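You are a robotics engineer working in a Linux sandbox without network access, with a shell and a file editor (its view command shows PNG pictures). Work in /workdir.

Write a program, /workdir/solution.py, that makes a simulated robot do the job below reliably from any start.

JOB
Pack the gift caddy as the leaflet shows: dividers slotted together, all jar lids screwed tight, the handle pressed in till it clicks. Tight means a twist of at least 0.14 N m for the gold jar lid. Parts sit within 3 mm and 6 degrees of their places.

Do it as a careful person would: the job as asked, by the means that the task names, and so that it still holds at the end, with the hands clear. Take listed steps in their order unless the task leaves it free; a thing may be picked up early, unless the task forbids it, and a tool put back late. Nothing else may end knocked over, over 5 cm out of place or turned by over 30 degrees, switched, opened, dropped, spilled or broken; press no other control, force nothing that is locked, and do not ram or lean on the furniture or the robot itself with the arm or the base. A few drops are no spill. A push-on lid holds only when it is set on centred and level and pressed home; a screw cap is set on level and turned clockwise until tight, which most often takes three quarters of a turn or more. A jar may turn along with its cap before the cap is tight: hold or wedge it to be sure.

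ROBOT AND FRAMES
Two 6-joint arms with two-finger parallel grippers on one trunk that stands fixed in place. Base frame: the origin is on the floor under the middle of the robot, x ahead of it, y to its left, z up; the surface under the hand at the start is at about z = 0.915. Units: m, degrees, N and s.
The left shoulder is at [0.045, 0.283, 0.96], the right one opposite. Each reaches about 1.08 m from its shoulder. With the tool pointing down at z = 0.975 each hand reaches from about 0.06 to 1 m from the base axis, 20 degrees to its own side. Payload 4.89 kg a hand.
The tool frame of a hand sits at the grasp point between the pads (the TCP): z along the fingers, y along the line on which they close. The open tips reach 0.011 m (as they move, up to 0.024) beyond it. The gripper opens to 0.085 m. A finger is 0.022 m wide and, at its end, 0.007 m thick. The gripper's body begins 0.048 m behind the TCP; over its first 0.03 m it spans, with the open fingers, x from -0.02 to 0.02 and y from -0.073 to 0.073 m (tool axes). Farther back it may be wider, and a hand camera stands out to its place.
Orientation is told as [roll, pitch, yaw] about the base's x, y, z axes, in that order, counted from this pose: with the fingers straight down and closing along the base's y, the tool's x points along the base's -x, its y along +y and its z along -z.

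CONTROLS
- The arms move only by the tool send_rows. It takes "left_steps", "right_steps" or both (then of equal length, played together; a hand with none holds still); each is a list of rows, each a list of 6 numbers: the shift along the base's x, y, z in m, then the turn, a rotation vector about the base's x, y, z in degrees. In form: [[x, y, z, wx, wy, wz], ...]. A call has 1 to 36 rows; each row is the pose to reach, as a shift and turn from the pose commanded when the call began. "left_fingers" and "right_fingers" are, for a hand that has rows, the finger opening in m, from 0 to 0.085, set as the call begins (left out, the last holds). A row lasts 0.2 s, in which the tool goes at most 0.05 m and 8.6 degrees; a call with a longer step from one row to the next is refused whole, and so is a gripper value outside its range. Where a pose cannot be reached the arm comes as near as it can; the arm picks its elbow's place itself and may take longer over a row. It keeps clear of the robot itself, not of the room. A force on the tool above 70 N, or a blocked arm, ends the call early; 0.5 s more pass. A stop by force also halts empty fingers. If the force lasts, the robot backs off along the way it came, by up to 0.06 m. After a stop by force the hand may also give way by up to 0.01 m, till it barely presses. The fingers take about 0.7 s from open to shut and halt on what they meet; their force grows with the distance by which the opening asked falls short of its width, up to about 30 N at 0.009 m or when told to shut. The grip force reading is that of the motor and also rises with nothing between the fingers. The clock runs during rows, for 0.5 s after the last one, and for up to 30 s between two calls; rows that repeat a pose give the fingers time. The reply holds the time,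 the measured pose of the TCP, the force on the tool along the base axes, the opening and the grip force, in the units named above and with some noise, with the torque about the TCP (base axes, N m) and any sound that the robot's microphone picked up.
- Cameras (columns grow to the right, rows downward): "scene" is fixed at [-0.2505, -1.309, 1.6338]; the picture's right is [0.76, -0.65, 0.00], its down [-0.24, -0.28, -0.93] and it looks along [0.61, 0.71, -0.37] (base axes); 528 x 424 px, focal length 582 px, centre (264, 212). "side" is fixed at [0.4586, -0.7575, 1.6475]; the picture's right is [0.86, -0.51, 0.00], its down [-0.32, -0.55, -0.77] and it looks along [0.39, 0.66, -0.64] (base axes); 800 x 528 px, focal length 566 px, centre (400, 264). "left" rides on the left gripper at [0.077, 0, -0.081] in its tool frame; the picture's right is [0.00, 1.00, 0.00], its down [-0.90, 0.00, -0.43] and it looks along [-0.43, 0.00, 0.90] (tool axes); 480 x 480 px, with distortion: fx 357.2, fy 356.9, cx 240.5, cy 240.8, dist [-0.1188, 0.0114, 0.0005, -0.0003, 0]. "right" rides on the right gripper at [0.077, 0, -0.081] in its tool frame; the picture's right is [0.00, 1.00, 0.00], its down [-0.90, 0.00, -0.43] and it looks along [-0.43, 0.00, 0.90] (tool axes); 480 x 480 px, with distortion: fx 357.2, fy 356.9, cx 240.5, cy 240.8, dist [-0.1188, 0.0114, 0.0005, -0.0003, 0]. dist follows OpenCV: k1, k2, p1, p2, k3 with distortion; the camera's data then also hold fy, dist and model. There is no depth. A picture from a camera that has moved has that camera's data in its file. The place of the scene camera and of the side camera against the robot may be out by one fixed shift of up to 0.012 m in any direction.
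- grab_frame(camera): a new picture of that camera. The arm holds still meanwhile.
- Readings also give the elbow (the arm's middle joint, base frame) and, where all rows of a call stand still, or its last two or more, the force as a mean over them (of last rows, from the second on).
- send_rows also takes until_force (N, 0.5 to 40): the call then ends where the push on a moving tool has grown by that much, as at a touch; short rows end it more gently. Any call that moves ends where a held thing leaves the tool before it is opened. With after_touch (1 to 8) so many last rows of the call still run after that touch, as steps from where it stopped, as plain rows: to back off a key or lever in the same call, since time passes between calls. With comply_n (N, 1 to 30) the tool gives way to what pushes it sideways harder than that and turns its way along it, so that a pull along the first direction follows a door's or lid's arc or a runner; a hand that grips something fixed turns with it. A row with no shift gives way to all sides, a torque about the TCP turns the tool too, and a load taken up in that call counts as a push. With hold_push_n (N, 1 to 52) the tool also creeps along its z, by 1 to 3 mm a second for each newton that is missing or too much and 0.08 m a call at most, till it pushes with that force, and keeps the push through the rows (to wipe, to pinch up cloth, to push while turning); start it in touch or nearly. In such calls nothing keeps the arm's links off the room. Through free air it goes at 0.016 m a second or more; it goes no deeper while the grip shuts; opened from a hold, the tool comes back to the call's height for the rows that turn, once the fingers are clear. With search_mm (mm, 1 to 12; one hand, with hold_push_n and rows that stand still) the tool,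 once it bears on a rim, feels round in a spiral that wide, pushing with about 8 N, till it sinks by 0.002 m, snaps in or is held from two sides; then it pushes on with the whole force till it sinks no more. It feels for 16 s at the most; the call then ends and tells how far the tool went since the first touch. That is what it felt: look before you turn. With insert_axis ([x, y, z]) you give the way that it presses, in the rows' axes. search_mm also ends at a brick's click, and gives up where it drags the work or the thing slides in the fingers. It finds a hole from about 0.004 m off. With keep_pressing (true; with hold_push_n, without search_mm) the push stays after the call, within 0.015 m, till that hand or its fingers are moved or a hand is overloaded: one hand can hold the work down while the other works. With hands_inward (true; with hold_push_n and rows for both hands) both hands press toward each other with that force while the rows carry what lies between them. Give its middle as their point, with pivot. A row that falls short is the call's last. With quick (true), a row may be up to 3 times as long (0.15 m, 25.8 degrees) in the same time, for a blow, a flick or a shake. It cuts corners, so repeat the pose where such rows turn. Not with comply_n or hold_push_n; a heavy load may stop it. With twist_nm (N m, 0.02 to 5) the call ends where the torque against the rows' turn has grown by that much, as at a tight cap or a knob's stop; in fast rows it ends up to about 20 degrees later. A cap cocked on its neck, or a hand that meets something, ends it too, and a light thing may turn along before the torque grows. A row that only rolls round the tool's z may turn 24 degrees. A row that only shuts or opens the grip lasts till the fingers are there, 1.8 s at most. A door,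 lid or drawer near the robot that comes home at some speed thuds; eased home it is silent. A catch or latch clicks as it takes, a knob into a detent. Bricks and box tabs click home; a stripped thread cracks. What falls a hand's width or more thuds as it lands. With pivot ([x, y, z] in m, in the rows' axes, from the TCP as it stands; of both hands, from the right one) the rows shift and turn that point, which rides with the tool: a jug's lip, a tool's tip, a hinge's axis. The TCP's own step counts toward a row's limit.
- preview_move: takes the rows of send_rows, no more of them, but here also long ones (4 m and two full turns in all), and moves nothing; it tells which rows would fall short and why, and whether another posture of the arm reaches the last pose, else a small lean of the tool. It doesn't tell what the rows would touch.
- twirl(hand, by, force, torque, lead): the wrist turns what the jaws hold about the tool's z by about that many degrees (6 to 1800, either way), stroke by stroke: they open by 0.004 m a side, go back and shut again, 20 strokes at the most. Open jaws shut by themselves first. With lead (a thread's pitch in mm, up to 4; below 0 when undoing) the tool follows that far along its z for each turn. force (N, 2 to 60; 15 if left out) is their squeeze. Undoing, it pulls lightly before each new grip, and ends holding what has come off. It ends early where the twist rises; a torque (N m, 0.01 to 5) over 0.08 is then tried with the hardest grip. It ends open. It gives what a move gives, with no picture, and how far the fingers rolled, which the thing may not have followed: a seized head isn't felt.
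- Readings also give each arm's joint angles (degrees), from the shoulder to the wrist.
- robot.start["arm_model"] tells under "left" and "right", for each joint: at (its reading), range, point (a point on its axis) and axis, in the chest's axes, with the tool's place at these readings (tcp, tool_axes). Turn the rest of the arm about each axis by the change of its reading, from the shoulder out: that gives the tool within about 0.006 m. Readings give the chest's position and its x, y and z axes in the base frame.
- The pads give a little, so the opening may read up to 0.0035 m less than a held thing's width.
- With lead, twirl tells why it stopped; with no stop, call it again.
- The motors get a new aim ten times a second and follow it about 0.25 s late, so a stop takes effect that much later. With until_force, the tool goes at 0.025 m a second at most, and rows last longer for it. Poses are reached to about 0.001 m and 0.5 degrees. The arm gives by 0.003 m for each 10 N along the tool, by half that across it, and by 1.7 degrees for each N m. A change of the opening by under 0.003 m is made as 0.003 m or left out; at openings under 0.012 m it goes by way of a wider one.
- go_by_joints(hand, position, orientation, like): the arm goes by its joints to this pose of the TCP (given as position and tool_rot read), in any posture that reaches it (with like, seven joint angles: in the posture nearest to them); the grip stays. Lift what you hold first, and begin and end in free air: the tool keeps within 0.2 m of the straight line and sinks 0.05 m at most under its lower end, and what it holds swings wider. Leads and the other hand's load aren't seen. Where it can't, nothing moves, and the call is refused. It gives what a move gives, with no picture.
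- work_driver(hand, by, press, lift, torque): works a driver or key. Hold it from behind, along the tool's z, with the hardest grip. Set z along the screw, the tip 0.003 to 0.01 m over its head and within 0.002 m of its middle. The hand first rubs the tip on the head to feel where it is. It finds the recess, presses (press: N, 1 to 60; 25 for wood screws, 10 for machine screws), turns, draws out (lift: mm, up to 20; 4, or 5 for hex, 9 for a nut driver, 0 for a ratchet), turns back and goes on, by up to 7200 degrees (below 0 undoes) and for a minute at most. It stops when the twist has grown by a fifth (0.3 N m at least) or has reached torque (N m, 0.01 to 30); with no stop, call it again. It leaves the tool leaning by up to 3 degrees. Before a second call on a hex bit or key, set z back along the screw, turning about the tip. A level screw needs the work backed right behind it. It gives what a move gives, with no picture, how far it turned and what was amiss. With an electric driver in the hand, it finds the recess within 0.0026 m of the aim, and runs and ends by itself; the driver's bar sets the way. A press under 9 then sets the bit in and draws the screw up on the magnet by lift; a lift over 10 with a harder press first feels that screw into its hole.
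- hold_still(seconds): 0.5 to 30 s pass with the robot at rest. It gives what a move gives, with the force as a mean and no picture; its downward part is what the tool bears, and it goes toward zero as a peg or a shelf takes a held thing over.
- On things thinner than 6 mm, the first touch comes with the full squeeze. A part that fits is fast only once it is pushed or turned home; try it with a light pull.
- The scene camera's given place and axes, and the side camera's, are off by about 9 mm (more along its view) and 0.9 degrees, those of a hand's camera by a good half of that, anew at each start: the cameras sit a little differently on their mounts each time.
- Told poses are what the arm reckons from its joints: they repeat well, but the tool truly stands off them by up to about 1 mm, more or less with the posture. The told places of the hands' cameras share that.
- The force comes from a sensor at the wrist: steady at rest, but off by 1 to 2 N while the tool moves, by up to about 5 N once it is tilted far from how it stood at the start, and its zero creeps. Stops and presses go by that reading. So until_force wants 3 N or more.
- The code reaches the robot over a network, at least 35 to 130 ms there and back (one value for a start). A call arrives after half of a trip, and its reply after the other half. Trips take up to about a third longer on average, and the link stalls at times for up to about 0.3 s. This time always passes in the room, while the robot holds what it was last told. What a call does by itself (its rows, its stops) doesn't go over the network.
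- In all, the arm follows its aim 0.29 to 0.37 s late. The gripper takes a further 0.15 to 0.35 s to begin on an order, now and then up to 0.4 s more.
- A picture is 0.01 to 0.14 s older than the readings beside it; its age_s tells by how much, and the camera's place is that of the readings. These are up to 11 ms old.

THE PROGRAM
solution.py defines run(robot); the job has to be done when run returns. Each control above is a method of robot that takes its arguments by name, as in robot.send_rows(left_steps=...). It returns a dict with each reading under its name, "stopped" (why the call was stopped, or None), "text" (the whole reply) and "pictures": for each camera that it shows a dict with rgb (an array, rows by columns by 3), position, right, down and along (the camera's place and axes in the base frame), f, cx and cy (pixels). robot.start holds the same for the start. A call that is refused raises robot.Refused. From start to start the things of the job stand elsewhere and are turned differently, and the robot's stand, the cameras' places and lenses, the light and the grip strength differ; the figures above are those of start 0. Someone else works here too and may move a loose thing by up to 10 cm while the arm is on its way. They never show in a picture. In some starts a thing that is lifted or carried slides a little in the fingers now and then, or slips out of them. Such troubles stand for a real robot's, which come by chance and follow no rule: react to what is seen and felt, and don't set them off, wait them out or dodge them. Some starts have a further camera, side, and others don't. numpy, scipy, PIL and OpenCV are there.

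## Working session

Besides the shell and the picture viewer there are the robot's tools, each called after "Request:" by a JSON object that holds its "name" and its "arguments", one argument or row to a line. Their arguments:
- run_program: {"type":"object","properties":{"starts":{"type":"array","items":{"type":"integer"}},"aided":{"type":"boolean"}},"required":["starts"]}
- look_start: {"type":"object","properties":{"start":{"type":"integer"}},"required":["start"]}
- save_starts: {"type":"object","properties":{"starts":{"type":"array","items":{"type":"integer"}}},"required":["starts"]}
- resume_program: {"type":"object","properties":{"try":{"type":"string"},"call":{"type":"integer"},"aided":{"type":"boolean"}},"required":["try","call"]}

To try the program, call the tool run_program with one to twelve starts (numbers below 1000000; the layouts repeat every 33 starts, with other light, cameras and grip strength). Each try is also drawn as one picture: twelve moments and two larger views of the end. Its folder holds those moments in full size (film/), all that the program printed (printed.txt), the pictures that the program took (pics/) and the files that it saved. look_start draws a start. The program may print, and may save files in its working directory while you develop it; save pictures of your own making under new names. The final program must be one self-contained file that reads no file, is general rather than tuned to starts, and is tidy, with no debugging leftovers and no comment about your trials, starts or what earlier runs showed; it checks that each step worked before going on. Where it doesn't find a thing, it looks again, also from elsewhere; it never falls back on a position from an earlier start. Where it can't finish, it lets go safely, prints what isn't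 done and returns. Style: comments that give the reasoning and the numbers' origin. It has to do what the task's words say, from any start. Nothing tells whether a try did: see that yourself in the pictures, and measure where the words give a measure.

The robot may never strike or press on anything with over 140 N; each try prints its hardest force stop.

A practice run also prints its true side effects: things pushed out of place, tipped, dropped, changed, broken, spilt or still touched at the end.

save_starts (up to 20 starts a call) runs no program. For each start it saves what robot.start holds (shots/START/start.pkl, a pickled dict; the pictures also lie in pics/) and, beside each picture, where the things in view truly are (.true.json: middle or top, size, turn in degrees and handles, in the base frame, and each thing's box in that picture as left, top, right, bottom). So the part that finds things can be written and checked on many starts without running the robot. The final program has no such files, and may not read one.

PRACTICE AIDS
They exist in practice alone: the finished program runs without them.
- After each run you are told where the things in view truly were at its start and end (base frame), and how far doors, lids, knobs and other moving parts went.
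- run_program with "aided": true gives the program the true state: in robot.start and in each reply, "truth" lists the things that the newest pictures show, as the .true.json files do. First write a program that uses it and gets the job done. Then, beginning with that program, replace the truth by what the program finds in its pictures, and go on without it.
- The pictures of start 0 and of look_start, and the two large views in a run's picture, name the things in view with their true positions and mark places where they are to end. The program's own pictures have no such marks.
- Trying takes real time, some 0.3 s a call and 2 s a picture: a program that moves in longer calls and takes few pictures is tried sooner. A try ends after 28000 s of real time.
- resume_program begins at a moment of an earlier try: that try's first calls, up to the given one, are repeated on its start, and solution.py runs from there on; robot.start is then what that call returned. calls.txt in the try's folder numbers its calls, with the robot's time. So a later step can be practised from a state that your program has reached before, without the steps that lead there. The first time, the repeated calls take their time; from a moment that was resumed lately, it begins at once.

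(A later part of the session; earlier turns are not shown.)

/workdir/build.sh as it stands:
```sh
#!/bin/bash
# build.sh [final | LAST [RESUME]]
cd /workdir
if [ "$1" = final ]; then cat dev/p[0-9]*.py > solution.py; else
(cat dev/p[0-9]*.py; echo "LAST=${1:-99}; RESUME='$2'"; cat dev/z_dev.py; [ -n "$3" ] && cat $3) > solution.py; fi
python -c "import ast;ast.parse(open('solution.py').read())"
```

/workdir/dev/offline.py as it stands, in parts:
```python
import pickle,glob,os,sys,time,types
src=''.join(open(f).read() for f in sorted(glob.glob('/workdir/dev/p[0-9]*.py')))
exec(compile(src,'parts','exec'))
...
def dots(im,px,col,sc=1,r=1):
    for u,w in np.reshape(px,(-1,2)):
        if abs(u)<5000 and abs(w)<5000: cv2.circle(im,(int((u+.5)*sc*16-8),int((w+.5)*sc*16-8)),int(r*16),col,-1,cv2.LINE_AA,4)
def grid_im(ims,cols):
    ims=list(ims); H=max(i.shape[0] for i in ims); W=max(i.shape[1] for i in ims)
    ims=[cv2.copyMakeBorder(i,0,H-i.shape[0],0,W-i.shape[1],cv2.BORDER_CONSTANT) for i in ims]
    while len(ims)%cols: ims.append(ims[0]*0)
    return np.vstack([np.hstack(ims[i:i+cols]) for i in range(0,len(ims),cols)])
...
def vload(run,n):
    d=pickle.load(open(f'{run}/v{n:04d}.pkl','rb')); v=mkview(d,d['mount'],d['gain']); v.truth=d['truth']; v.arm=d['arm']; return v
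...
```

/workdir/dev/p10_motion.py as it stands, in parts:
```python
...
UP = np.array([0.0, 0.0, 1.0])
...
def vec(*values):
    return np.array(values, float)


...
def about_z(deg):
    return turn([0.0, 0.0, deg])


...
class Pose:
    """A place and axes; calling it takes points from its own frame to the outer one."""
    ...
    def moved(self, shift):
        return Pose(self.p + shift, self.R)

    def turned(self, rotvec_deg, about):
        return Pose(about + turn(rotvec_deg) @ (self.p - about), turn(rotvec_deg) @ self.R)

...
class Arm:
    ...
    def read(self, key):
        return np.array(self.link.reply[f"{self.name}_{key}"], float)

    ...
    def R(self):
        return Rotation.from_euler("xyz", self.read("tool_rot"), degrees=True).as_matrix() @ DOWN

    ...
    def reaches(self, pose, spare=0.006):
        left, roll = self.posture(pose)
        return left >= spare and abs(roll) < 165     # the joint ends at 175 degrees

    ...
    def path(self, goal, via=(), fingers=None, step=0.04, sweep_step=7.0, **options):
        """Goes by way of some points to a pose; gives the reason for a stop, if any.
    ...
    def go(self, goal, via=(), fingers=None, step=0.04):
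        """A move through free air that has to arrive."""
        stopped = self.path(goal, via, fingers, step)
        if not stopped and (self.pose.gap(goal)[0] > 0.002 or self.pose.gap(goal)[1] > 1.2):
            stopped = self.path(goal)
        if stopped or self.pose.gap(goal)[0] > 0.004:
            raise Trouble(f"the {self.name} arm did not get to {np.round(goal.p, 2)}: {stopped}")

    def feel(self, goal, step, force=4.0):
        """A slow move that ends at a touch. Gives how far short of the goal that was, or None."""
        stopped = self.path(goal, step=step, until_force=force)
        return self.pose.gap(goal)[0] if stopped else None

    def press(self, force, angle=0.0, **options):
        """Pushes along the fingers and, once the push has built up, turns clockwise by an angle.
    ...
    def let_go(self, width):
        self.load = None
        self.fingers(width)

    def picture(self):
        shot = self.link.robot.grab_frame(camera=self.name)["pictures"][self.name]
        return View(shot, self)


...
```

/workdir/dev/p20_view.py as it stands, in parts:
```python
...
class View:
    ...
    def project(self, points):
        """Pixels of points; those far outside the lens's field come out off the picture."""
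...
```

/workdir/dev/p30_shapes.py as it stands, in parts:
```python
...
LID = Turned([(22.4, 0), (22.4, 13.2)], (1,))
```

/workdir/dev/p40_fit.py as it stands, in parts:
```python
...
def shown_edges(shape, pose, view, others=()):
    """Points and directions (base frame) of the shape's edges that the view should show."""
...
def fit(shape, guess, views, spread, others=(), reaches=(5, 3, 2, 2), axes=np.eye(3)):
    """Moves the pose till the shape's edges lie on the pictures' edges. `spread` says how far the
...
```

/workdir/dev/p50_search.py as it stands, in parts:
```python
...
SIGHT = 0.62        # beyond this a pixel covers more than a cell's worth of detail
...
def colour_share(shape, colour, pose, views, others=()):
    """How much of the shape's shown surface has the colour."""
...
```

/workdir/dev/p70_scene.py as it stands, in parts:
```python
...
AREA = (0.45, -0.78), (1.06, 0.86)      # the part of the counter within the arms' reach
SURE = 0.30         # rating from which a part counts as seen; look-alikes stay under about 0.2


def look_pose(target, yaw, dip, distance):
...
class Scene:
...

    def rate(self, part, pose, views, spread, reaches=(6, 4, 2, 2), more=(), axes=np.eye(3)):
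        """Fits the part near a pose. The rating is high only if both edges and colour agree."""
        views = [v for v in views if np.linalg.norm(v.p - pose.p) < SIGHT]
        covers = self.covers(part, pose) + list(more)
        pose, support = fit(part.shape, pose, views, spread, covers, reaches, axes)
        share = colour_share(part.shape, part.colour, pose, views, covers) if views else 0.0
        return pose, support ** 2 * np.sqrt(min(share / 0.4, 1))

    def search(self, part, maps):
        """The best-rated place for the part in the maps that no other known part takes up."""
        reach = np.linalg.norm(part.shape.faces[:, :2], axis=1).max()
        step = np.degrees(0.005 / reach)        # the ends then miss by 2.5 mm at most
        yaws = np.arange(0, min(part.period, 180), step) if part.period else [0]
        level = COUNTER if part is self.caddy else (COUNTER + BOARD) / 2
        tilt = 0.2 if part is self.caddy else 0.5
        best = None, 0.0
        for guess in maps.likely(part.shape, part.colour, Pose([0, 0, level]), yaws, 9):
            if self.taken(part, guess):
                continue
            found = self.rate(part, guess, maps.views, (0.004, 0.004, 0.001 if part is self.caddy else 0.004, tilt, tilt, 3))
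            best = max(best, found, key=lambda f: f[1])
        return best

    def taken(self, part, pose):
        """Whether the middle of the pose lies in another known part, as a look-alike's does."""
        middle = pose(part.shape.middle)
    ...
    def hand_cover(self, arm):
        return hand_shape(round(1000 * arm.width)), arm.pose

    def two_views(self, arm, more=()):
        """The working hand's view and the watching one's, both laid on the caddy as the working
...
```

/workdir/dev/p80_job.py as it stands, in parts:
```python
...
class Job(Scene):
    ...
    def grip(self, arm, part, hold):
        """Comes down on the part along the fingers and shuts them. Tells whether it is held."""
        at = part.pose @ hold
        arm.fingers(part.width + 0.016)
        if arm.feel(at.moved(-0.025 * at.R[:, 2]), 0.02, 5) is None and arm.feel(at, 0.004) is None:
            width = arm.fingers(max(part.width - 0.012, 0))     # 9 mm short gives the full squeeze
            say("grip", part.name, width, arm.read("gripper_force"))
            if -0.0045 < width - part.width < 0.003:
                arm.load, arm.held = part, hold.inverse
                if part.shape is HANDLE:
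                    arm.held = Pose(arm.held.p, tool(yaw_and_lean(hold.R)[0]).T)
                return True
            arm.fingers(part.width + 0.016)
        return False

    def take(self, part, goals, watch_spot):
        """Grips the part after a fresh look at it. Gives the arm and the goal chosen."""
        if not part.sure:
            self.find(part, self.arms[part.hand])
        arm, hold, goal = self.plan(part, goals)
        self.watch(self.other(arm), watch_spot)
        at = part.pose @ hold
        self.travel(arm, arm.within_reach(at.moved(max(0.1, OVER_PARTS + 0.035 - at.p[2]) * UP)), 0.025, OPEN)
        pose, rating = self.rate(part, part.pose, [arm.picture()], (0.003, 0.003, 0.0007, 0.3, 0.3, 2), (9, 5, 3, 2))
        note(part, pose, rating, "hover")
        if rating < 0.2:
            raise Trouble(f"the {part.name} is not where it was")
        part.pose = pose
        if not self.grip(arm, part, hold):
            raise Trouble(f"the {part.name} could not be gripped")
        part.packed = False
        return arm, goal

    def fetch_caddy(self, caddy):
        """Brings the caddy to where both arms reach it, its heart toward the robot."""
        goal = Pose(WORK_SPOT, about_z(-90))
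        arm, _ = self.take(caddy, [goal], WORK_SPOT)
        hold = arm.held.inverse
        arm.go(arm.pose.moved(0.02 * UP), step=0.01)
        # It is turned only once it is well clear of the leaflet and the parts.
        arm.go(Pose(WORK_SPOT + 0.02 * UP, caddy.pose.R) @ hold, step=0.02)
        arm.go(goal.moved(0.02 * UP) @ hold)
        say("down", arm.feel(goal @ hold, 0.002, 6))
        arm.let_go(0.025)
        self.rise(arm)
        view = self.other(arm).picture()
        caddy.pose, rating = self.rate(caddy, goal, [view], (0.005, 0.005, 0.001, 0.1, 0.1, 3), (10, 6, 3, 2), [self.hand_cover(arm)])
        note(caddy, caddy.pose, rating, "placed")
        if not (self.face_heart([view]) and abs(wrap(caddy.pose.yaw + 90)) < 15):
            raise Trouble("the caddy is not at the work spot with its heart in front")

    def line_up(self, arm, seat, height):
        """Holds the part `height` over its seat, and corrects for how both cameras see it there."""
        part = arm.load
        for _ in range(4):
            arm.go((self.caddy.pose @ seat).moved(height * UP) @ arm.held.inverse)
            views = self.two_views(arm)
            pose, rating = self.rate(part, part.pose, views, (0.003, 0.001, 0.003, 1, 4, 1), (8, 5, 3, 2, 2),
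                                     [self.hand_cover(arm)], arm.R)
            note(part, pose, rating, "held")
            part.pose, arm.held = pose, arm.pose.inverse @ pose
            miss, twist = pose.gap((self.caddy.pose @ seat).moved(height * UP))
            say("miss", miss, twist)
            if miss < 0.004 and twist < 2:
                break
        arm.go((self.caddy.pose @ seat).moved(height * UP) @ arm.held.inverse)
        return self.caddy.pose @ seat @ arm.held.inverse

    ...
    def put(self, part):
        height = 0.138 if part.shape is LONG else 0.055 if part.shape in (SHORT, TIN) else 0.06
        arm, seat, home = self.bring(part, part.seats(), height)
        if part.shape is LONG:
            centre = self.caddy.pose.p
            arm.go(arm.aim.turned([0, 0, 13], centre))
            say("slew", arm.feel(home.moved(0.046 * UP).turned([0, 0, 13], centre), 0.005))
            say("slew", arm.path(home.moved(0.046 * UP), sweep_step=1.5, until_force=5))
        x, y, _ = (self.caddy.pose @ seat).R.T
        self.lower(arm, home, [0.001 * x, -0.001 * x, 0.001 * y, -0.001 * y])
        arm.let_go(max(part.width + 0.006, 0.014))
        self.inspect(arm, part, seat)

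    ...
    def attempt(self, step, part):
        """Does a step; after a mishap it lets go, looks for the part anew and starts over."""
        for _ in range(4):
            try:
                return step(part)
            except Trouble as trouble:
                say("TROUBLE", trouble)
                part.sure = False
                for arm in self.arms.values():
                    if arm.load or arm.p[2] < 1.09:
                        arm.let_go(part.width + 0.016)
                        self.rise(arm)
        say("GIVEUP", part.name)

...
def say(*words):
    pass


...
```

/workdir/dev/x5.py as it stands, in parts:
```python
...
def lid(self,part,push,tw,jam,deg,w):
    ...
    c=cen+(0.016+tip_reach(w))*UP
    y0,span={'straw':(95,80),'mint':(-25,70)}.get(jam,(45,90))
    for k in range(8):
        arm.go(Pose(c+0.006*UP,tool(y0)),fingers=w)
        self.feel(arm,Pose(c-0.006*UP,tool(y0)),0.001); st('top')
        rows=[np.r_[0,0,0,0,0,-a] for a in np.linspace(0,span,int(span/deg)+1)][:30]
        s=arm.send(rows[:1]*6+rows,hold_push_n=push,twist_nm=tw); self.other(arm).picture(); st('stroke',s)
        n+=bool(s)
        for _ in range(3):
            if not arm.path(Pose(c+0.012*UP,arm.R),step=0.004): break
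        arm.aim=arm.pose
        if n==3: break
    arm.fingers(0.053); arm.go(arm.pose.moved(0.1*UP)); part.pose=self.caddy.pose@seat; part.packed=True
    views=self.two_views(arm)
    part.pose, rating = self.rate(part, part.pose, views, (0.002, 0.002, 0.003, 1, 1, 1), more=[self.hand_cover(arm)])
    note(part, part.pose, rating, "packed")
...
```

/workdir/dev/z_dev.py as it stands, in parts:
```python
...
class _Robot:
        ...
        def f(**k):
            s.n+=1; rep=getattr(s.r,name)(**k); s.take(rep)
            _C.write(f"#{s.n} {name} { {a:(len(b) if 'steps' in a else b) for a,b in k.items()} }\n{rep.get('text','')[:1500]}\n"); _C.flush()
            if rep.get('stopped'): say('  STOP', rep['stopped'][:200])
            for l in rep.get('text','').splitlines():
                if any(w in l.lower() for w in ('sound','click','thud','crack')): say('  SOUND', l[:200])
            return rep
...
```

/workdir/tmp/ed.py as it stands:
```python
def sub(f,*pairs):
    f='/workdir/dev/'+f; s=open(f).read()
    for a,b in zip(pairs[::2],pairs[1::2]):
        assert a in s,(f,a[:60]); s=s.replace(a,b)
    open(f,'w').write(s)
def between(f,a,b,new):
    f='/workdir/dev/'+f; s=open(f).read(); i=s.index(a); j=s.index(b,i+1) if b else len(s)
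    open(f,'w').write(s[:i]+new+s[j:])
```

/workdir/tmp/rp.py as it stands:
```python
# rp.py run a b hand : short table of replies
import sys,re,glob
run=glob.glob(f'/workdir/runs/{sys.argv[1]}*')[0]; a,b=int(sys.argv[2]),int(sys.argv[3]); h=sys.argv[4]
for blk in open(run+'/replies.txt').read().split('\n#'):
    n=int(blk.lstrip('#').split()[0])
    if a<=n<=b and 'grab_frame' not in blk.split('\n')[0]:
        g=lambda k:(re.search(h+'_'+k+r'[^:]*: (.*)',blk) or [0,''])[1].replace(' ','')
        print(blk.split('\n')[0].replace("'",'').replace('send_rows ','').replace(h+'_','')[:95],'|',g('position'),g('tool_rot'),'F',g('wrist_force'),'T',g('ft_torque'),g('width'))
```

View /workdir/tmp/a.png

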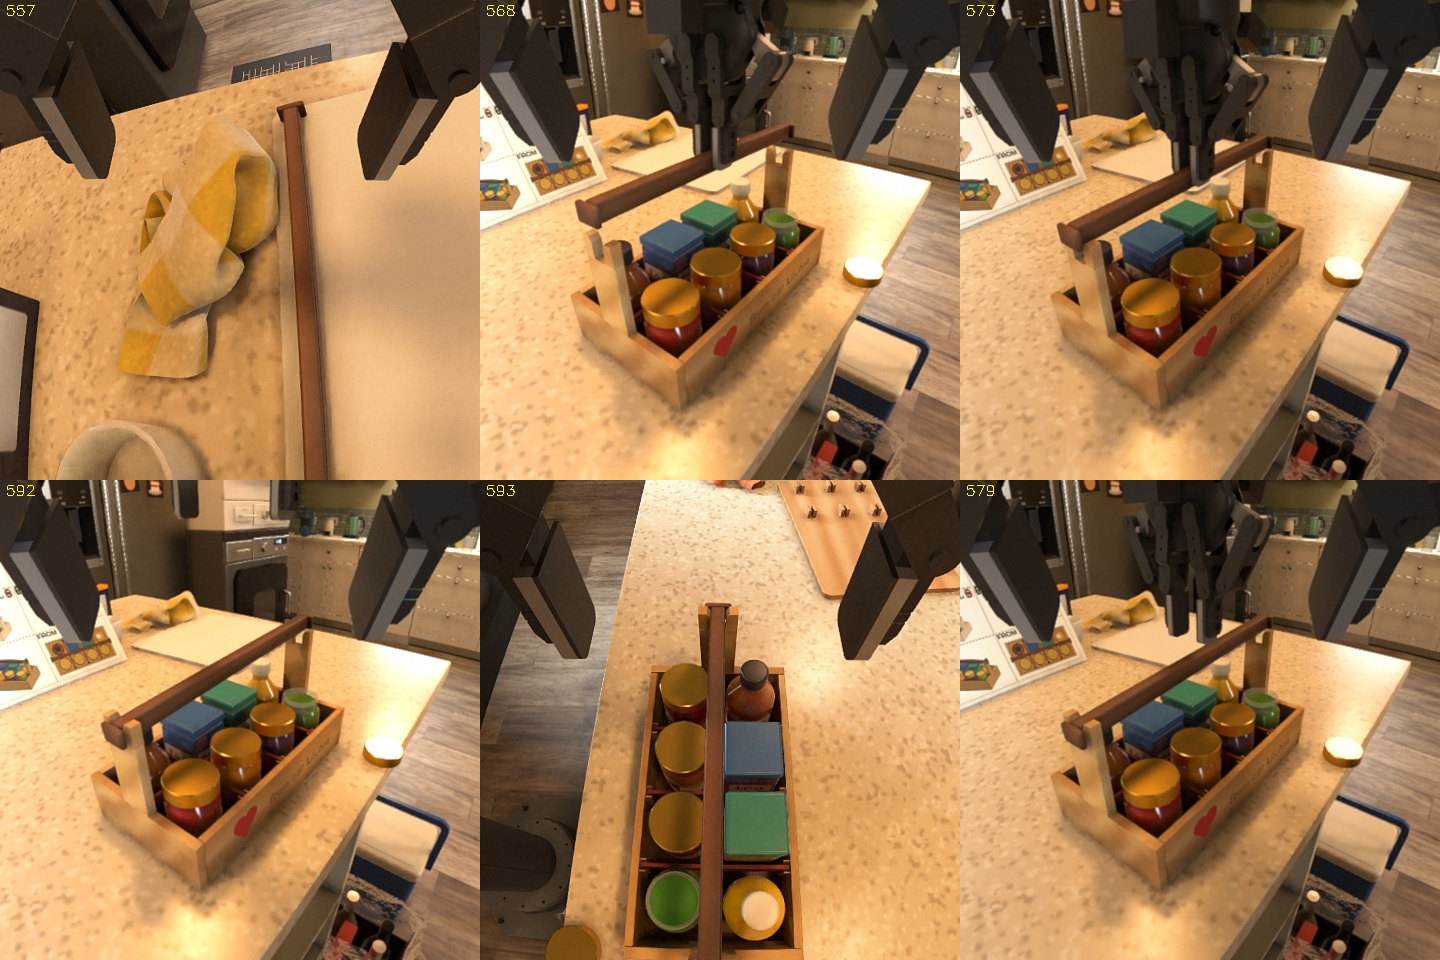

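```bash
cd /workdir; cat > tmp/z.py <<'E'
import sys; sys.path.insert(0,'/workdir/dev')
from offline import *
run='/workdir/runs/016_start0'
C=Pose([0.5705,0.030,0.915],about_z(-90))
ims=[]
for n,ends in ((568,(-1,1)),(573,(-1,1)),(592,(-1,1)),(569,(-1,)),(593,(-1,))):
    v=vload(run,n)
    for e in ends:
        u,w=v.project(C([e*0.125,0,0.135])); R=40 if e<0 and v.arm=='left' else 26
        M=np.float32([[-160/R,0,160+160/R*u],[0,-160/R,160+160/R*w]])
        im=cv2.warpAffine(v.rgb[...,::-1].astype(np.uint8).copy(),M,(320,320),flags=cv2.INTER_CUBIC); cv2.putText(im,f'{n} {e}',(3,15),0,.5,(0,255,255)); ims.append(im)
cv2.imwrite('/workdir/tmp/a.png',grid_im(ims,4))
E
python tmp/z.py && python tmp/rp.py 016 566 588 right | cut -c1-200; grep -E '^#5(6|7|8)[0-9] ' runs/016_start0/log.txt | cut -c1-150
```

```text
566 {steps: 2} | [0.5689,0.0296,1.0914] [0.1,-0.4,90.1] F [0.6,-0.9,0.3] T [0.12,0.07,0.01] 0.012
567 {steps: 2} | [0.5688,0.0296,1.0914] [0.1,-0.4,90.1] F [0.4,-0.8,0.2] T [0.11,0.04,0.03] 0.012
570 {steps: 2} | [0.5686,0.0309,1.0904] [0.1,-0.4,90.1] F [1.0,-0.9,0.1] T [0.12,0.14,0.02] 0.012
571 {steps: 6, until_force: 4.0} | [0.5693,0.0318,1.0797] [0.1,-0.4,90.1] F [0.5,-0.4,1.0] T [0.06,0.08,0.02] 0.012
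572 {steps: 31, until_force: 4.0} | [0.5695,0.0315,1.0769] [0.4,0.2,90.1] F [1.0,-0.7,0.9] T [0.01,0.09,-0.03] 0.012
575 {steps: 8, hold_push_n: 12} | [0.5697,0.0313,1.0689] [0.2,0.1,90.1] F [1.6,-2.0,11.1] T [-0.23,0.1,-0.14] 0.012
576 {steps: 2, fingers: 0.025} | [0.5697,0.0314,1.0689] [0.1,0.1,90.1] F [0.6,-0.4,0.7] T [0.05,0.1,0.03] 0.0248
577 {steps: 5} | [0.5691,0.0316,1.0936] [0.1,0.1,90.1] F [0.4,-0.9,0.4] T [0.12,0.06,0.01] 0.0248
578 {steps: 2} | [0.5699,0.031,1.0986] [0.1,0.1,90.1] F [0.6,-0.7,0.2] T [0.09,0.08,0.01] 0.0248
581 {steps: 2, fingers: 0.0} | [0.571,0.0311,1.0967] [0.1,0.1,90.1] F [0.6,-0.7,0.2] T [0.1,0.11,0.02] 0.0
582 {steps: 19, until_force: 4.0} | [0.5713,0.0308,1.0832] [0.1,0.1,90.1] F [0.1,-0.6,0.7] T [0.1,0.05,0.02] 0.0
583 {steps: 8, hold_push_n: 15} | [0.5712,0.0307,1.0831] [-0.1,-0.1,90.1] F [-0.4,-0.9,14.2] T [-0.07,0.03,0.02] 0.0
584 {steps: 8, hold_push_n: 25} | [0.5711,0.0307,1.083] [-0.3,0.0,90.1] F [-0.7,-1.0,24.0] T [-0.18,0.06,0.03] 0.0
585 {steps: 8, hold_push_n: 35} | [0.571,0.0308,1.0829] [-0.5,0.1,90.1] F [-1.3,-1.1,33.9] T [-0.31,0.09,0.02] 0.0
586 {steps: 8, hold_push_n: 50} | [0.5709,0.0308,1.0828] [-0.8,0.2,90.1] F [-2.4,-1.6,49.5] T [-0.51,0.1,0.03] 0.0
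587 {steps: 6} | [0.5713,0.0306,1.0831] [0.1,-0.4,90.0] F [1.6,0.9,24.3] T [-0.09,0.07,0.01] 0.0
588 {steps: 2} | [0.5711,0.0308,1.083] [-0.2,0.1,90.3] F [1.2,1.4,27.7] T [-0.14,0.11,-0.13] 0.0
#561 grip handle 0.0120 29.7
#569 side caddy r=0.58 [0.5698 0.031  0.9153] -89.9 t0.2 err [-0.   0.8 -0.4] 0.1 tilt 0
#569 own caddy r=0.89 [0.5709 0.0309 0.9166] -89.8 t0.2 err [1.1 0.8 0.9] 0.2 tilt 0
#569 held handle r=0.58 [0.5708 0.0291 1.0646] -89.8 t0.4 
#569 miss 0.0021 0.1989
#572   STOP stopped in row 10 (right hand): the force on the tool changed by as much as was asked; the commanded pose now lies on the row's line, as f
#572 touch [ 0.2708  0.2405 16.7531] [ 1.  -0.7  0.9]
#574 side caddy r=0.56 [0.5696 0.0311 0.9156] -89.8 t0.3 err [-0.1  0.9 -0.1] 0.2 tilt 0
#574 own caddy r=0.85 [0.5708 0.031  0.9167] -89.8 t0.2 err [1.1 0.8 1. ] 0.2 tilt 0
#575 pressed [0.4708 0.0405 8.7531] [ 1.6 -2.  11.1]
#580 side caddy r=0.55 [0.5696 0.031  0.9155] -89.8 t0.3 err [-0.1  0.8 -0.2] 0.2 tilt 0
#580 own caddy r=0.88 [0.5706 0.031  0.9167] -89.8 t0.2 err [0.8 0.8 1. ] 0.2 tilt 0
#582   STOP stopped in row 19 (right hand): the force on the tool changed by as much as was asked; the commanded pose now lies on the row's line, as f
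#582 top [ 0.2794  0.1799 12.1   ] [ 0.1 -0.6  0.7]
#583 pressed 15 [ 0.1794  0.0799 12.    ] [-0.4 -0.9 14.2]
#584 pressed 25 [ 0.0794  0.0799 11.9   ] [-0.7 -1.  24. ]
#585 pressed 35 [-0.0206  0.1799 11.8   ] [-1.3 -1.1 33.9]
#586 pressed 50 [-0.1206  0.1799 11.7   ] [-2.4 -1.6 49.5]
```

View /workdir/tmp/a.png

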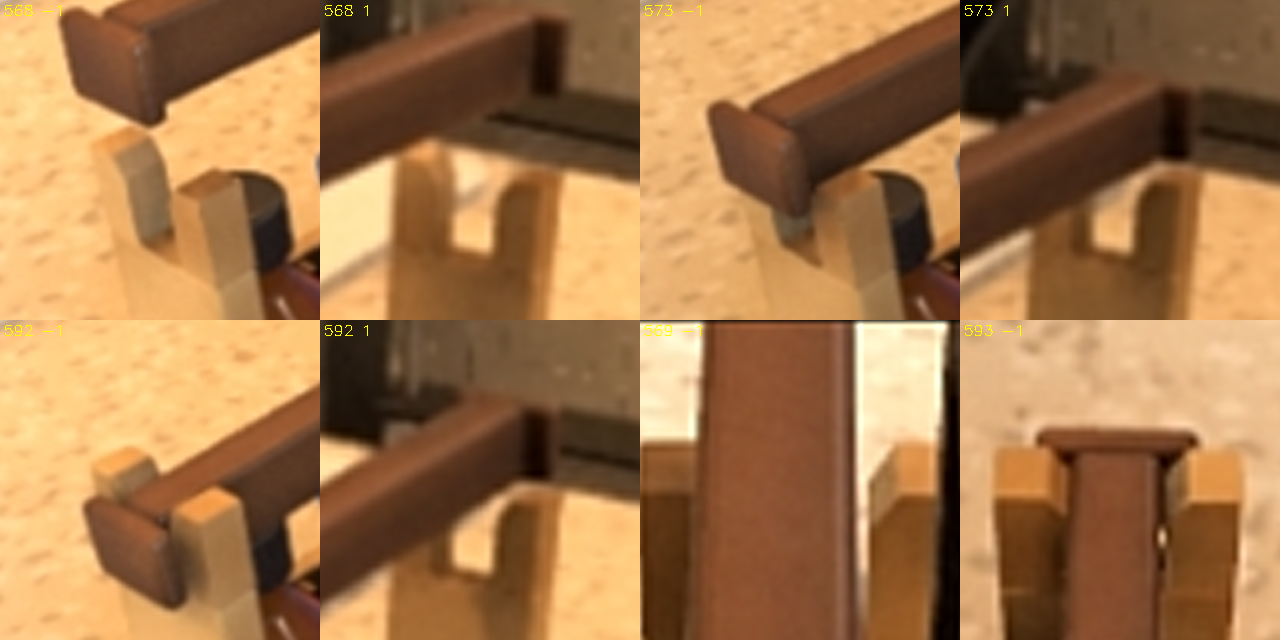

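```bash
cd /workdir; cat > tmp/z.py <<'E'
import sys; sys.path.insert(0,'/workdir/dev')
from offline import *
run='/workdir/runs/016_start0'
def crop(v,items,c,R,size=360):
    u,w=v.project(c); k=size/2/R
    M=np.float32([[-k,0,size/2+k*u],[0,-k,size/2+k*w]])
    im=cv2.warpAffine(v.rgb[...,::-1].astype(np.uint8).copy(),M,(size,size),flags=cv2.INTER_CUBIC)
    for sh,P in items: dots(im,v.project(shown_edges(sh,P,v)[0])@M[:,:2].T+M[:,2],(255,255,0),1,1)
    return im
ims=[]
for n in (484,485):
    v=vload(run,n)
    for y in (0.122,0.062,0.001):
        g=Pose([0.5425,y,0.9795])
        P,s=fit(LID,g,[v],(.003,.003,.001,.5,.5,1),(),(6,4,2,2)); print(n,P.p,s)
        ims.append(crop(v,[(LID,P)],P([0,0,.007]),50))
for n in (489,499,500):
    v=vload(run,n)
    P=Pose([0.7568,-0.4474,0.9228]) if n==489 else Pose([ 0.5406,-0.0602,1.0059])
    ims.append(crop(v,[(LID,P)],P([0,0,.007]),60 if n<500 else 100))
cv2.imwrite('/workdir/tmp/a.png',grid_im(ims,3))
E
python tmp/z.py && sed -n '/^def crop/,/return im/p' tmp/z.py >> dev/offline.py
```

```text
484 [0.5394 0.123  0.9794] 0.8526474237442017
484 [0.5411 0.0631 0.9793] 0.7338961362838745
484 [0.5407 0.0026 0.9791] 0.8191875219345093
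485 [0.5415 0.121  0.9796] 0.7925393581390381
485 [0.5427 0.0613 0.9797] 0.7044734358787537
485 [0.5431 0.0003 0.9798] 0.7018745541572571
```

View /workdir/tmp/a.png

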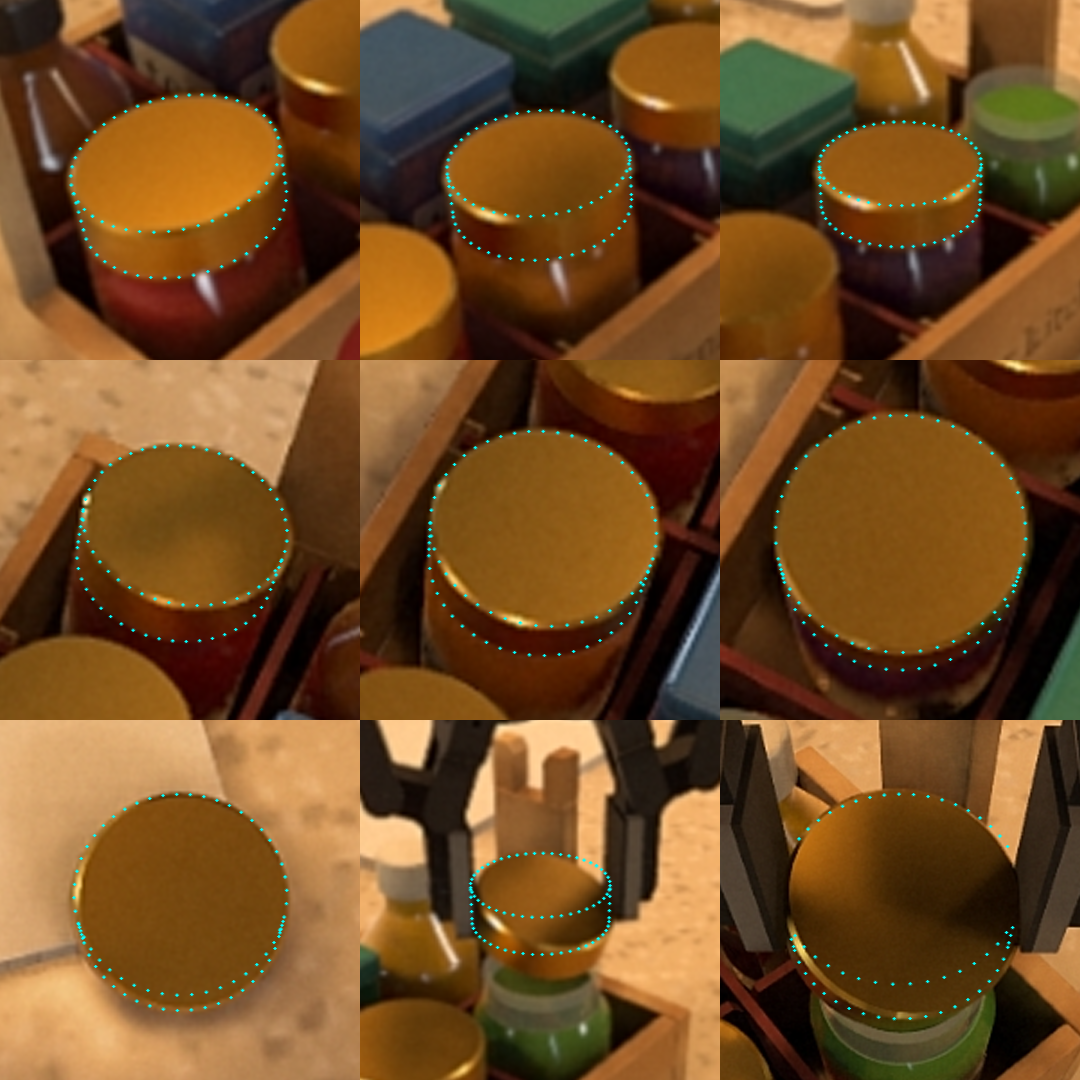

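```bash
cd /workdir
cd tmp; cat > e.py <<'E'
from ed import *
between('p70_scene.py','    def rate(','    def search(','''    def rate(self, part, pose, views, spread, reaches=(6, 4, 2, 2), more=(), axes=np.eye(3)):
        """Fits the part near a pose. The rating is high only if both edges and colour agree."""
        views = [v for v in views if np.linalg.norm(v.p - pose.p) < SIGHT]
        covers = self.covers(part, pose) + list(more)
        pose, support = fit(part.shape, pose, views, spread, covers, reaches, axes)
        share = colour_share(part.shape, part.colour, pose, views, covers) if views else 0.0
        return pose, support ** 2 * np.sqrt(min(share / 0.4, 1))

    def rate_widely(self, part, pose, views, spread, more=(), axes=np.eye(3), tries=24):
        """The same from many first guesses, scattered as widely as `spread` says, for a part that
        may be farther off than one fit reaches. It ends at the first clear match."""
        scatter = np.random.default_rng(0).normal(size=(tries, 6)) * spread
        best = pose, 0.0
        for x in [np.zeros(6), *scatter]:
            guess = pose.turned(axes @ x[3:], pose(part.shape.middle)).moved(axes @ x[:3])
            best = max(best, self.rate(part, guess, views, 0.6 * vec(*spread), (8, 5, 3, 2), more, axes), key=lambda f: f[1])
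            if best[1] > CLEAR:
                break
        return self.rate(part, best[0], views, 0.6 * vec(*spread), (3, 2, 2), more, axes)

''')
sub('p70_scene.py','''under about 0.2
''','''under about 0.2
CLEAR = 0.60        # rating that no fit with edges mistaken for each other reaches
''','''            best = max(best, found, key=lambda f: f[1])
        return best
''','''            best = max(best, found, key=lambda f: f[1])
        if part.shape is LID and 0.1 < best[1] < CLEAR:     # it may lean on the tray's edge
            best = self.rate_widely(part, best[0], maps.views, (0.003, 0.003, 0.003, 12, 12, 1))
        return best
''')
sub('p80_job.py','''            pose, rating = self.rate(part, part.pose, views, (0.003, 0.001, 0.003, 1, 4, 1), (8, 5, 3, 2, 2),
                                     [self.hand_cover(arm)], arm.R)
''','''            pose, rating = self.rate_widely(part, part.pose, views, (0.004, 0.0015, 0.004, 1.5, 8, 1.5),
                                            [self.hand_cover(arm)], arm.R)
''','''        pose, rating = self.rate(part, part.pose, [arm.picture()], (0.003, 0.003, 0.0007, 0.3, 0.3, 2), (9, 5, 3, 2))
''','''        tilt = 0.3 if part.pose.tilt < 3 else 2.0
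        pose, rating = self.rate(part, part.pose, [arm.picture()], (0.003, 0.003, 0.0007, tilt, tilt, 2), (9, 5, 3, 2))
''')
between('p80_job.py','        x, y, _ = (self.caddy.pose @ seat).R.T\n        if arm.feel(home.moved(0.02 * UP)','        arm.let_go(0.025)\n        arm.go(arm.pose.moved(0.03','''        centre = self.caddy.pose(seat.p)
        along = self.caddy.pose.R[:, 0] * np.sign(self.caddy.pose.R[1, 0]) * -arm.side
        hooked = home.turned(2.0 * np.cross(UP, along), centre).moved(0.003 * along)
        arm.go(hooked.moved(0.028 * UP))
        say("hook", arm.feel(hooked.moved(0.0165 * UP), 0.002), arm.force, arm.torque)
        self.two_views(arm)
        say("pull", arm.feel(hooked.moved(0.0165 * UP - 0.008 * along), 0.0005, 3), arm.force, arm.torque)
        shift = (arm.p - hooked.p) @ along + 0.003
        say("shift", shift * 1000)
        self.two_views(arm)
        arm.feel(home.moved(shift * along + 0.012 * UP), 0.001)
        say("level", (arm.p - home.p) * 1000, arm.force, arm.torque)
        arm.feel(home.moved(shift * along - 0.003 * UP), 0.001)
        say("touch", (arm.p - home.p) * 1000, arm.force, arm.torque)
        self.two_views(arm)
        arm.press(12)
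        say("pressed", (arm.p - home.p) * 1000, arm.force)
''')
sub('p80_job.py','''                say("TROUBLE", trouble)
''','''                say("TROUBLE", trouble, *([part.pose.p, "t", self.link.reply["t"]] if isinstance(trouble, Dropped) else []))
''','''            say("grip", part.name, width, arm.read("gripper_force"))''','''            say("grip", part.name, width, arm.read("gripper_force"), "t", self.link.reply["t"])''',"for _ in range(4):\n            try:","for _ in range(3):\n            try:")
E
python e.py && cd .. && ./build.sh 99
```

```text
(no output)
```

Request:
{"name": "run_program", "arguments": {
  "starts": [1,2,3,4,5,6],
  "aided": true
}}

```text
start 1: the program did not end by itself; ended at 67 s after 44 calls; force stops 0; side effects: none; picture: runs/017_start1/film.png
truly, at the start (base frame, m): pine gift caddy middle [0.718, 0.072, 0.983], turned -166.0 degrees; long card divider middle [0.863, 0.456, 0.945], turned -102.0 degrees; short card divider middle [0.819, 0.537, 0.945], turned -102.0 degrees; short card divider middle [0.765, 0.549, 0.945], turned -102.0 degrees; short card divider middle [0.711, 0.56, 0.945], turned -102.0 degrees; strawberry jam jar middle [0.832, -0.36, 0.957], turned -90.0 degrees; apricot jam jar middle [0.832, -0.22, 0.957], turned -90.0 degrees; blueberry jam jar middle [0.83, -0.447, 0.957], turned -27.0 degrees; mint jelly jar middle [0.832, -0.29, 0.957], turned -90.0 degrees; maple syrup bottle middle [0.908, -0.255, 0.97], turned -90.0 degrees; blue tea tin middle [0.718, 0.411, 0.962], turned -102.0 degrees; teal cocoa tin middle [0.792, 0.395, 0.962], turned -102.0 degrees; honey bottle middle [0.915, -0.429, 0.97], turned -117.0 degrees; gold jar lid middle [0.76, -0.22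, 0.93], turned -90.0 degrees; gold jar lid middle [0.76, -0.29, 0.93], turned -90.0 degrees; gold jar lid middle [0.76, -0.36, 0.93], turned -90.0 degrees
truly, at the end (base frame, m): pine gift caddy middle [0.718, 0.072, 0.983], turned -166.0 degrees; long card divider middle [0.863, 0.456, 0.945], turned -102.0 degrees; short card divider middle [0.819, 0.537, 0.945], turned -102.0 degrees; short card divider middle [0.765, 0.549, 0.945], turned -102.0 degrees; short card divider middle [0.711, 0.56, 0.945], turned -102.0 degrees; strawberry jam jar middle [0.832, -0.36, 0.957], turned -90.0 degrees; apricot jam jar middle [0.832, -0.22, 0.957], turned -90.0 degrees; blueberry jam jar middle [0.83, -0.447, 0.957], turned -27.0 degrees; mint jelly jar middle [0.832, -0.29, 0.957], turned -90.0 degrees; maple syrup bottle middle [0.908, -0.255, 0.97], turned -90.0 degrees; blue tea tin middle [0.718, 0.411, 0.962], turned -102.0 degrees; teal cocoa tin middle [0.792, 0.395, 0.962], turned -102.0 degrees; honey bottle middle [0.915, -0.429, 0.97], turned -117.0 degrees; gold jar lid middle [0.76, -0.22, 0.93], turned -90.0 degrees; gold jar lid middle [0.76, -0.29, 0.93], turned -90.0 degrees; gold jar lid middle [0.76, -0.36, 0.93], turned -90.0 degrees

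start 2: the program did not end by itself; ended at 65 s after 44 calls; force stops 0; side effects: none; picture: runs/017_start2/film.png
truly, at the start (base frame, m): pine gift caddy middle [0.771, 0.237, 0.983], turned -86.0 degrees; long card divider middle [0.905, 0.575, 0.945], turned -98.0 degrees; short card divider middle [0.855, 0.653, 0.945], turned -98.0 degrees; short card divider middle [0.801, 0.661, 0.945], turned -98.0 degrees; short card divider middle [0.747, 0.669, 0.945], turned -98.0 degrees; strawberry jam jar middle [0.83, -0.235, 0.957], turned -93.0 degrees; apricot jam jar middle [0.838, -0.095, 0.957], turned -93.0 degrees; blueberry jam jar middle [0.814, -0.327, 0.957], turned 96.0 degrees; mint jelly jar middle [0.834, -0.165, 0.957], turned -93.0 degrees; maple syrup bottle middle [0.912, -0.135, 0.97], turned -93.0 degrees; blue tea tin middle [0.764, 0.52, 0.962], turned -98.0 degrees; teal cocoa tin middle [0.839, 0.509, 0.962], turned -98.0 degrees; honey bottle middle [0.904, -0.275, 0.97], turned -93.0 degrees; gold jar lid middle [0.766, -0.091, 0.93], turned -93.0 degrees; gold jar lid middle [0.762, -0.161, 0.93], turned -93.0 degrees; gold jar lid middle [0.758, -0.231, 0.93], turned -93.0 degrees
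truly, at the end (base frame, m): pine gift caddy middle [0.771, 0.237, 0.983], turned -86.0 degrees; long card divider middle [0.905, 0.575, 0.945], turned -98.0 degrees; short card divider middle [0.855, 0.653, 0.945], turned -98.0 degrees; short card divider middle [0.801, 0.661, 0.945], turned -98.0 degrees; short card divider middle [0.747, 0.669, 0.945], turned -98.0 degrees; strawberry jam jar middle [0.83, -0.235, 0.957], turned -93.0 degrees; apricot jam jar middle [0.838, -0.095, 0.957], turned -93.0 degrees; blueberry jam jar middle [0.814, -0.327, 0.957], turned 96.0 degrees; mint jelly jar middle [0.834, -0.165, 0.957], turned -93.0 degrees; maple syrup bottle middle [0.912, -0.135, 0.97], turned -93.0 degrees; blue tea tin middle [0.764, 0.52, 0.962], turned -98.0 degrees; teal cocoa tin middle [0.839, 0.509, 0.962], turned -98.0 degrees; honey bottle middle [0.904, -0.275, 0.97], turned -93.0 degrees; gold jar lid middle [0.766, -0.091, 0.93], turned -93.0 degrees; gold jar lid middle [0.762, -0.161, 0.93], turned -93.0 degrees; gold jar lid middle [0.758, -0.231, 0.93], turned -93.0 degrees

start 3: the program ran to its end; ended at 1373 s after 759 calls; force stops 0; side effects: none; picture: runs/017_start3/film.png
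truly, at the start (base frame, m): pine gift caddy middle [0.806, 0.137, 0.983], turned -91.0 degrees; long card divider middle [0.887, 0.49, 0.945], turned -85.0 degrees; short card divider middle [0.821, 0.555, 0.945], turned -85.0 degrees; short card divider middle [0.766, 0.55, 0.945], turned -85.0 degrees; short card divider middle [0.712, 0.545, 0.945], turned -85.0 degrees; strawberry jam jar middle [0.829, -0.335, 0.957], turned -96.0 degrees; apricot jam jar middle [0.844, -0.196, 0.957], turned -96.0 degrees; blueberry jam jar middle [0.821, -0.405, 0.957], turned -96.0 degrees; mint jelly jar middle [0.836, -0.266, 0.957], turned -96.0 degrees; maple syrup bottle middle [0.916, -0.239, 0.97], turned -96.0 degrees; blue tea tin middle [0.762, 0.404, 0.962], turned -85.0 degrees; teal cocoa tin middle [0.838, 0.411, 0.962], turned -85.0 degrees; honey bottle middle [0.9, -0.439, 0.97], turned -10.0 degrees; gold jar lid middle [0.772, -0.188, 0.93], turned -96.0 degrees; gold jar lid middle [0.765, -0.258, 0.93], turned -96.0 degrees; gold jar lid middle [0.757, -0.327, 0.93], turned -96.0 degrees
truly, at the end (base frame, m): pine gift caddy middle [0.57, 0.03, 0.983], turned -90.0 degrees; long card divider middle [0.887, 0.49, 0.945], turned -85.0 degrees; short card divider middle [0.564, -0.03, 0.966], turned 178.0 degrees; short card divider middle [0.571, 0.03, 0.944], turned 179.0 degrees; short card divider middle [0.571, 0.09, 0.944], turned 180.0 degrees; strawberry jam jar middle [0.541, 0.122, 0.956], turned -79.0 degrees; apricot jam jar middle [0.543, 0.062, 0.956], turned -74.0 degrees; blueberry jam jar middle [0.541, 0.003, 0.956], turned -62.0 degrees; mint jelly jar middle [0.542, -0.061, 0.956], turned -139.0 degrees; maple syrup bottle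 middle [0.916, -0.239, 0.97], turned -96.0 degrees; blue tea tin middle [0.602, 0.06, 0.961], turned -180.0 degrees; teal cocoa tin middle [0.602, 0.0, 0.961], turned -89.0 degrees; honey bottle middle [0.601, -0.061, 0.969], turned 30.0 degrees; gold jar lid middle [0.571, -0.005, 0.946], turned -90.0 degrees; gold jar lid middle [0.541, 0.122, 0.986], turned 10.0 degrees; gold jar lid middle [0.542, -0.061, 0.986], turned -64.0 degrees

start 4: the program did not end by itself; ended at 65 s after 44 calls; force stops 0; side effects: none; picture: runs/017_start4/film.png
truly, at the start (base frame, m): pine gift caddy middle [0.747, 0.168, 0.983], turned 15.0 degrees; long card divider middle [0.879, 0.593, 0.945], turned -81.0 degrees; short card divider middle [0.809, 0.652, 0.945], turned -81.0 degrees; short card divider middle [0.755, 0.644, 0.945], turned -81.0 degrees; short card divider middle [0.7, 0.635, 0.945], turned -81.0 degrees; strawberry jam jar middle [0.838, -0.25, 0.957], turned -94.0 degrees; apricot jam jar middle [0.847, -0.111, 0.957], turned -94.0 degrees; blueberry jam jar middle [0.925, -0.36, 0.957], turned 171.0 degrees; mint jelly jar middle [0.842, -0.181, 0.957], turned -94.0 degrees; maple syrup bottle middle [0.921, -0.151, 0.97], turned -94.0 degrees; blue tea tin middle [0.761, 0.498, 0.962], turned -81.0 degrees; teal cocoa tin middle [0.836, 0.51, 0.962], turned -81.0 degrees; honey bottle middle [0.911, -0.29, 0.97], turned -94.0 degrees; gold jar lid middle [0.775, -0.106, 0.93], turned -94.0 degrees; gold jar lid middle [0.771, -0.176, 0.93], turned -94.0 degrees; gold jar lid middle [0.766, -0.246, 0.93], turned -94.0 degrees
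truly, at the end (base frame, m): pine gift caddy middle [0.747, 0.168, 0.983], turned 15.0 degrees; long card divider middle [0.879, 0.593, 0.945], turned -81.0 degrees; short card divider middle [0.809, 0.652, 0.945], turned -81.0 degrees; short card divider middle [0.755, 0.644, 0.945], turned -81.0 degrees; short card divider middle [0.7, 0.635, 0.945], turned -81.0 degrees; strawberry jam jar middle [0.838, -0.25, 0.957], turned -94.0 degrees; apricot jam jar middle [0.847, -0.111, 0.957], turned -94.0 degrees; blueberry jam jar middle [0.925, -0.36, 0.957], turned 171.0 degrees; mint jelly jar middle [0.842, -0.181, 0.957], turned -94.0 degrees; maple syrup bottle middle [0.921, -0.151, 0.97], turned -94.0 degrees; blue tea tin middle [0.761, 0.498, 0.962], turned -81.0 degrees; teal cocoa tin middle [0.836, 0.51, 0.962], turned -81.0 degrees; honey bottle middle [0.911, -0.29, 0.97], turned -94.0 degrees; gold jar lid middle [0.775, -0.106, 0.93], turned -94.0 degrees; gold jar lid middle [0.771, -0.176, 0.93], turned -94.0 degrees; gold jar lid middle [0.766, -0.246, 0.93], turned -94.0 degrees

start 5: the program did not end by itself; ended at 68 s after 44 calls; force stops 0; side effects: none; picture: runs/017_start5/film.png
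truly, at the start (base frame, m): pine gift caddy middle [0.75, 0.012, 0.983], turned 40.0 degrees; long card divider middle [0.874, 0.387, 0.945], turned -93.0 degrees; short card divider middle [0.818, 0.461, 0.945], turned -93.0 degrees; short card divider middle [0.763, 0.464, 0.945], turned -93.0 degrees; short card divider middle [0.708, 0.467, 0.945], turned -93.0 degrees; strawberry jam jar middle [0.829, -0.424, 0.957], turned -83.0 degrees; apricot jam jar middle [0.813, -0.285, 0.957], turned -83.0 degrees; blueberry jam jar middle [0.837, -0.494, 0.957], turned -83.0 degrees; mint jelly jar middle [0.821, -0.355, 0.957], turned -83.0 degrees; maple syrup bottle middle [0.893, -0.311, 0.97], turned -83.0 degrees; blue tea tin middle [0.738, 0.32, 0.962], turned -93.0 degrees; teal cocoa tin middle [0.814, 0.316, 0.962], turned -93.0 degrees; honey bottle middle [0.923, -0.42, 0.97], turned -173.0 degrees; gold jar lid middle [0.741, -0.293, 0.93], turned -83.0 degrees; gold jar lid middle [0.749, -0.363, 0.93], turned -83.0 degrees; gold jar lid middle [0.757, -0.432, 0.93], turned -83.0 degrees
truly, at the end (base frame, m): pine gift caddy middle [0.75, 0.012, 0.983], turned 40.0 degrees; long card divider middle [0.874, 0.387, 0.945], turned -93.0 degrees; short card divider middle [0.818, 0.461, 0.945], turned -93.0 degrees; short card divider middle [0.763, 0.464, 0.945], turned -93.0 degrees; short card divider middle [0.708, 0.467, 0.945], turned -93.0 degrees; strawberry jam jar middle [0.829, -0.424, 0.957], turned -83.0 degrees; apricot jam jar middle [0.813, -0.285, 0.957], turned -83.0 degrees; blueberry jam jar middle [0.837, -0.494, 0.957], turned -83.0 degrees; mint jelly jar middle [0.821, -0.355, 0.957], turned -83.0 degrees; maple syrup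 bottle middle [0.893, -0.311, 0.97], turned -83.0 degrees; blue tea tin middle [0.738, 0.32, 0.962], turned -93.0 degrees; teal cocoa tin middle [0.814, 0.316, 0.962], turned -93.0 degrees; honey bottle middle [0.923, -0.42, 0.97], turned -173.0 degrees; gold jar lid middle [0.741, -0.293, 0.93], turned -83.0 degrees; gold jar lid middle [0.749, -0.363, 0.93], turned -83.0 degrees; gold jar lid middle [0.757, -0.432, 0.93], turned -83.0 degrees

start 6: the program ran to its end; ended at 1311 s after 764 calls; force stops 1, the hardest at 70 N; side effects: caddy lid0 on the floor; caddy handle is still touched; picture: runs/017_start6/film.png
truly, at the start (base frame, m): pine gift caddy middle [0.796, 0.184, 0.983], turned -87.0 degrees; long card divider middle [0.873, 0.533, 0.945], turned -89.0 degrees; short card divider middle [0.812, 0.602, 0.945], turned -89.0 degrees; short card divider middle [0.757, 0.601, 0.945], turned -89.0 degrees; short card divider middle [0.702, 0.6, 0.945], turned -89.0 degrees; strawberry jam jar middle [0.825, -0.292, 0.957], turned -93.0 degrees; apricot jam jar middle [0.833, -0.152, 0.957], turned -93.0 degrees; blueberry jam jar middle [0.821, -0.362, 0.957], turned -93.0 degrees; mint jelly jar middle [0.829, -0.222, 0.957], turned -93.0 degrees; maple syrup bottle middle [0.907, -0.191, 0.97], turned -93.0 degrees; blue tea tin middle [0.742, 0.456, 0.962], turned -89.0 degrees; teal cocoa tin middle [0.818, 0.457, 0.962], turned -89.0 degrees; honey bottle middle [0.908, -0.404, 0.97], turned 161.0 degrees; gold jar lid middle [0.762, -0.148, 0.93], turned -93.0 degrees; gold jar lid middle [0.758, -0.218, 0.93], turned -93.0 degrees; gold jar lid middle [0.753, -0.288, 0.93], turned -93.0 degrees
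truly, at the end (base frame, m): pine gift caddy middle [0.572, 0.03, 0.983], turned -90.0 degrees; long card divider middle [0.874, 0.533, 0.945], turned -89.0 degrees; short card divider middle [0.572, 0.031, 0.944], turned -180.0 degrees; short card divider middle [0.572, 0.09, 0.944], turned -180.0 degrees; short card divider middle [0.57, -0.037, 0.965], turned -171.0 degrees; strawberry jam jar middle [0.562, 0.115, 0.956], turned -53.0 degrees; apricot jam jar middle [0.547, 0.059, 0.956], turned -76.0 degrees; blueberry jam jar middle [0.544, 0.0, 0.956], turned -54.0 degrees; mint jelly jar middle [0.548, -0.066, 0.956], turned -130.0 degrees; maple syrup bottle middle [0.907, -0.192, 0.97], turned -93.0 degrees; blue tea tin middle [0.602, 0.06, 0.961], turned 180.0 degrees; teal cocoa tin middle [0.6, -0.001, 0.961], turned -91.0 degrees; honey bottle middle [0.605, -0.063, 0.969], turned -159.0 degrees; gold jar lid middle [-3.33, 0.09, 0.006], turned 142.0 degrees; gold jar lid middle [0.544, 0.0, 0.986], turned 31.0 degrees; gold jar lid middle [0.527, 0.127, 0.947], turned -134.0 degrees
 self.line_up(arm, seat, height)
                      ~~~~~~~~~~~~^^^^^^^^^^^^^^^^^^^
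  File "solution.py", line 1206, in line_up
    views = self.two_views(arm)
  File "solution.py", line 1081, in two_views
    self.set_caddy(pose)
    ~~~~~~~~~~~~~~^^^^^^
  File "solution.py", line 921, in set_caddy
    part.pose = pose @ self.caddy.pose.inverse @ part.pose
                ~~~~~~~~~~~~~~~~~~~~~~~~~~~~~~~^~~~~~~~~~~
  File "solution.py", line 92, in __matmul__
    return Pose(self(other.p), self.R @ other.R)
                     ^^^^^^^
AttributeError: 'NoneType' object has no attribute 'p'
```

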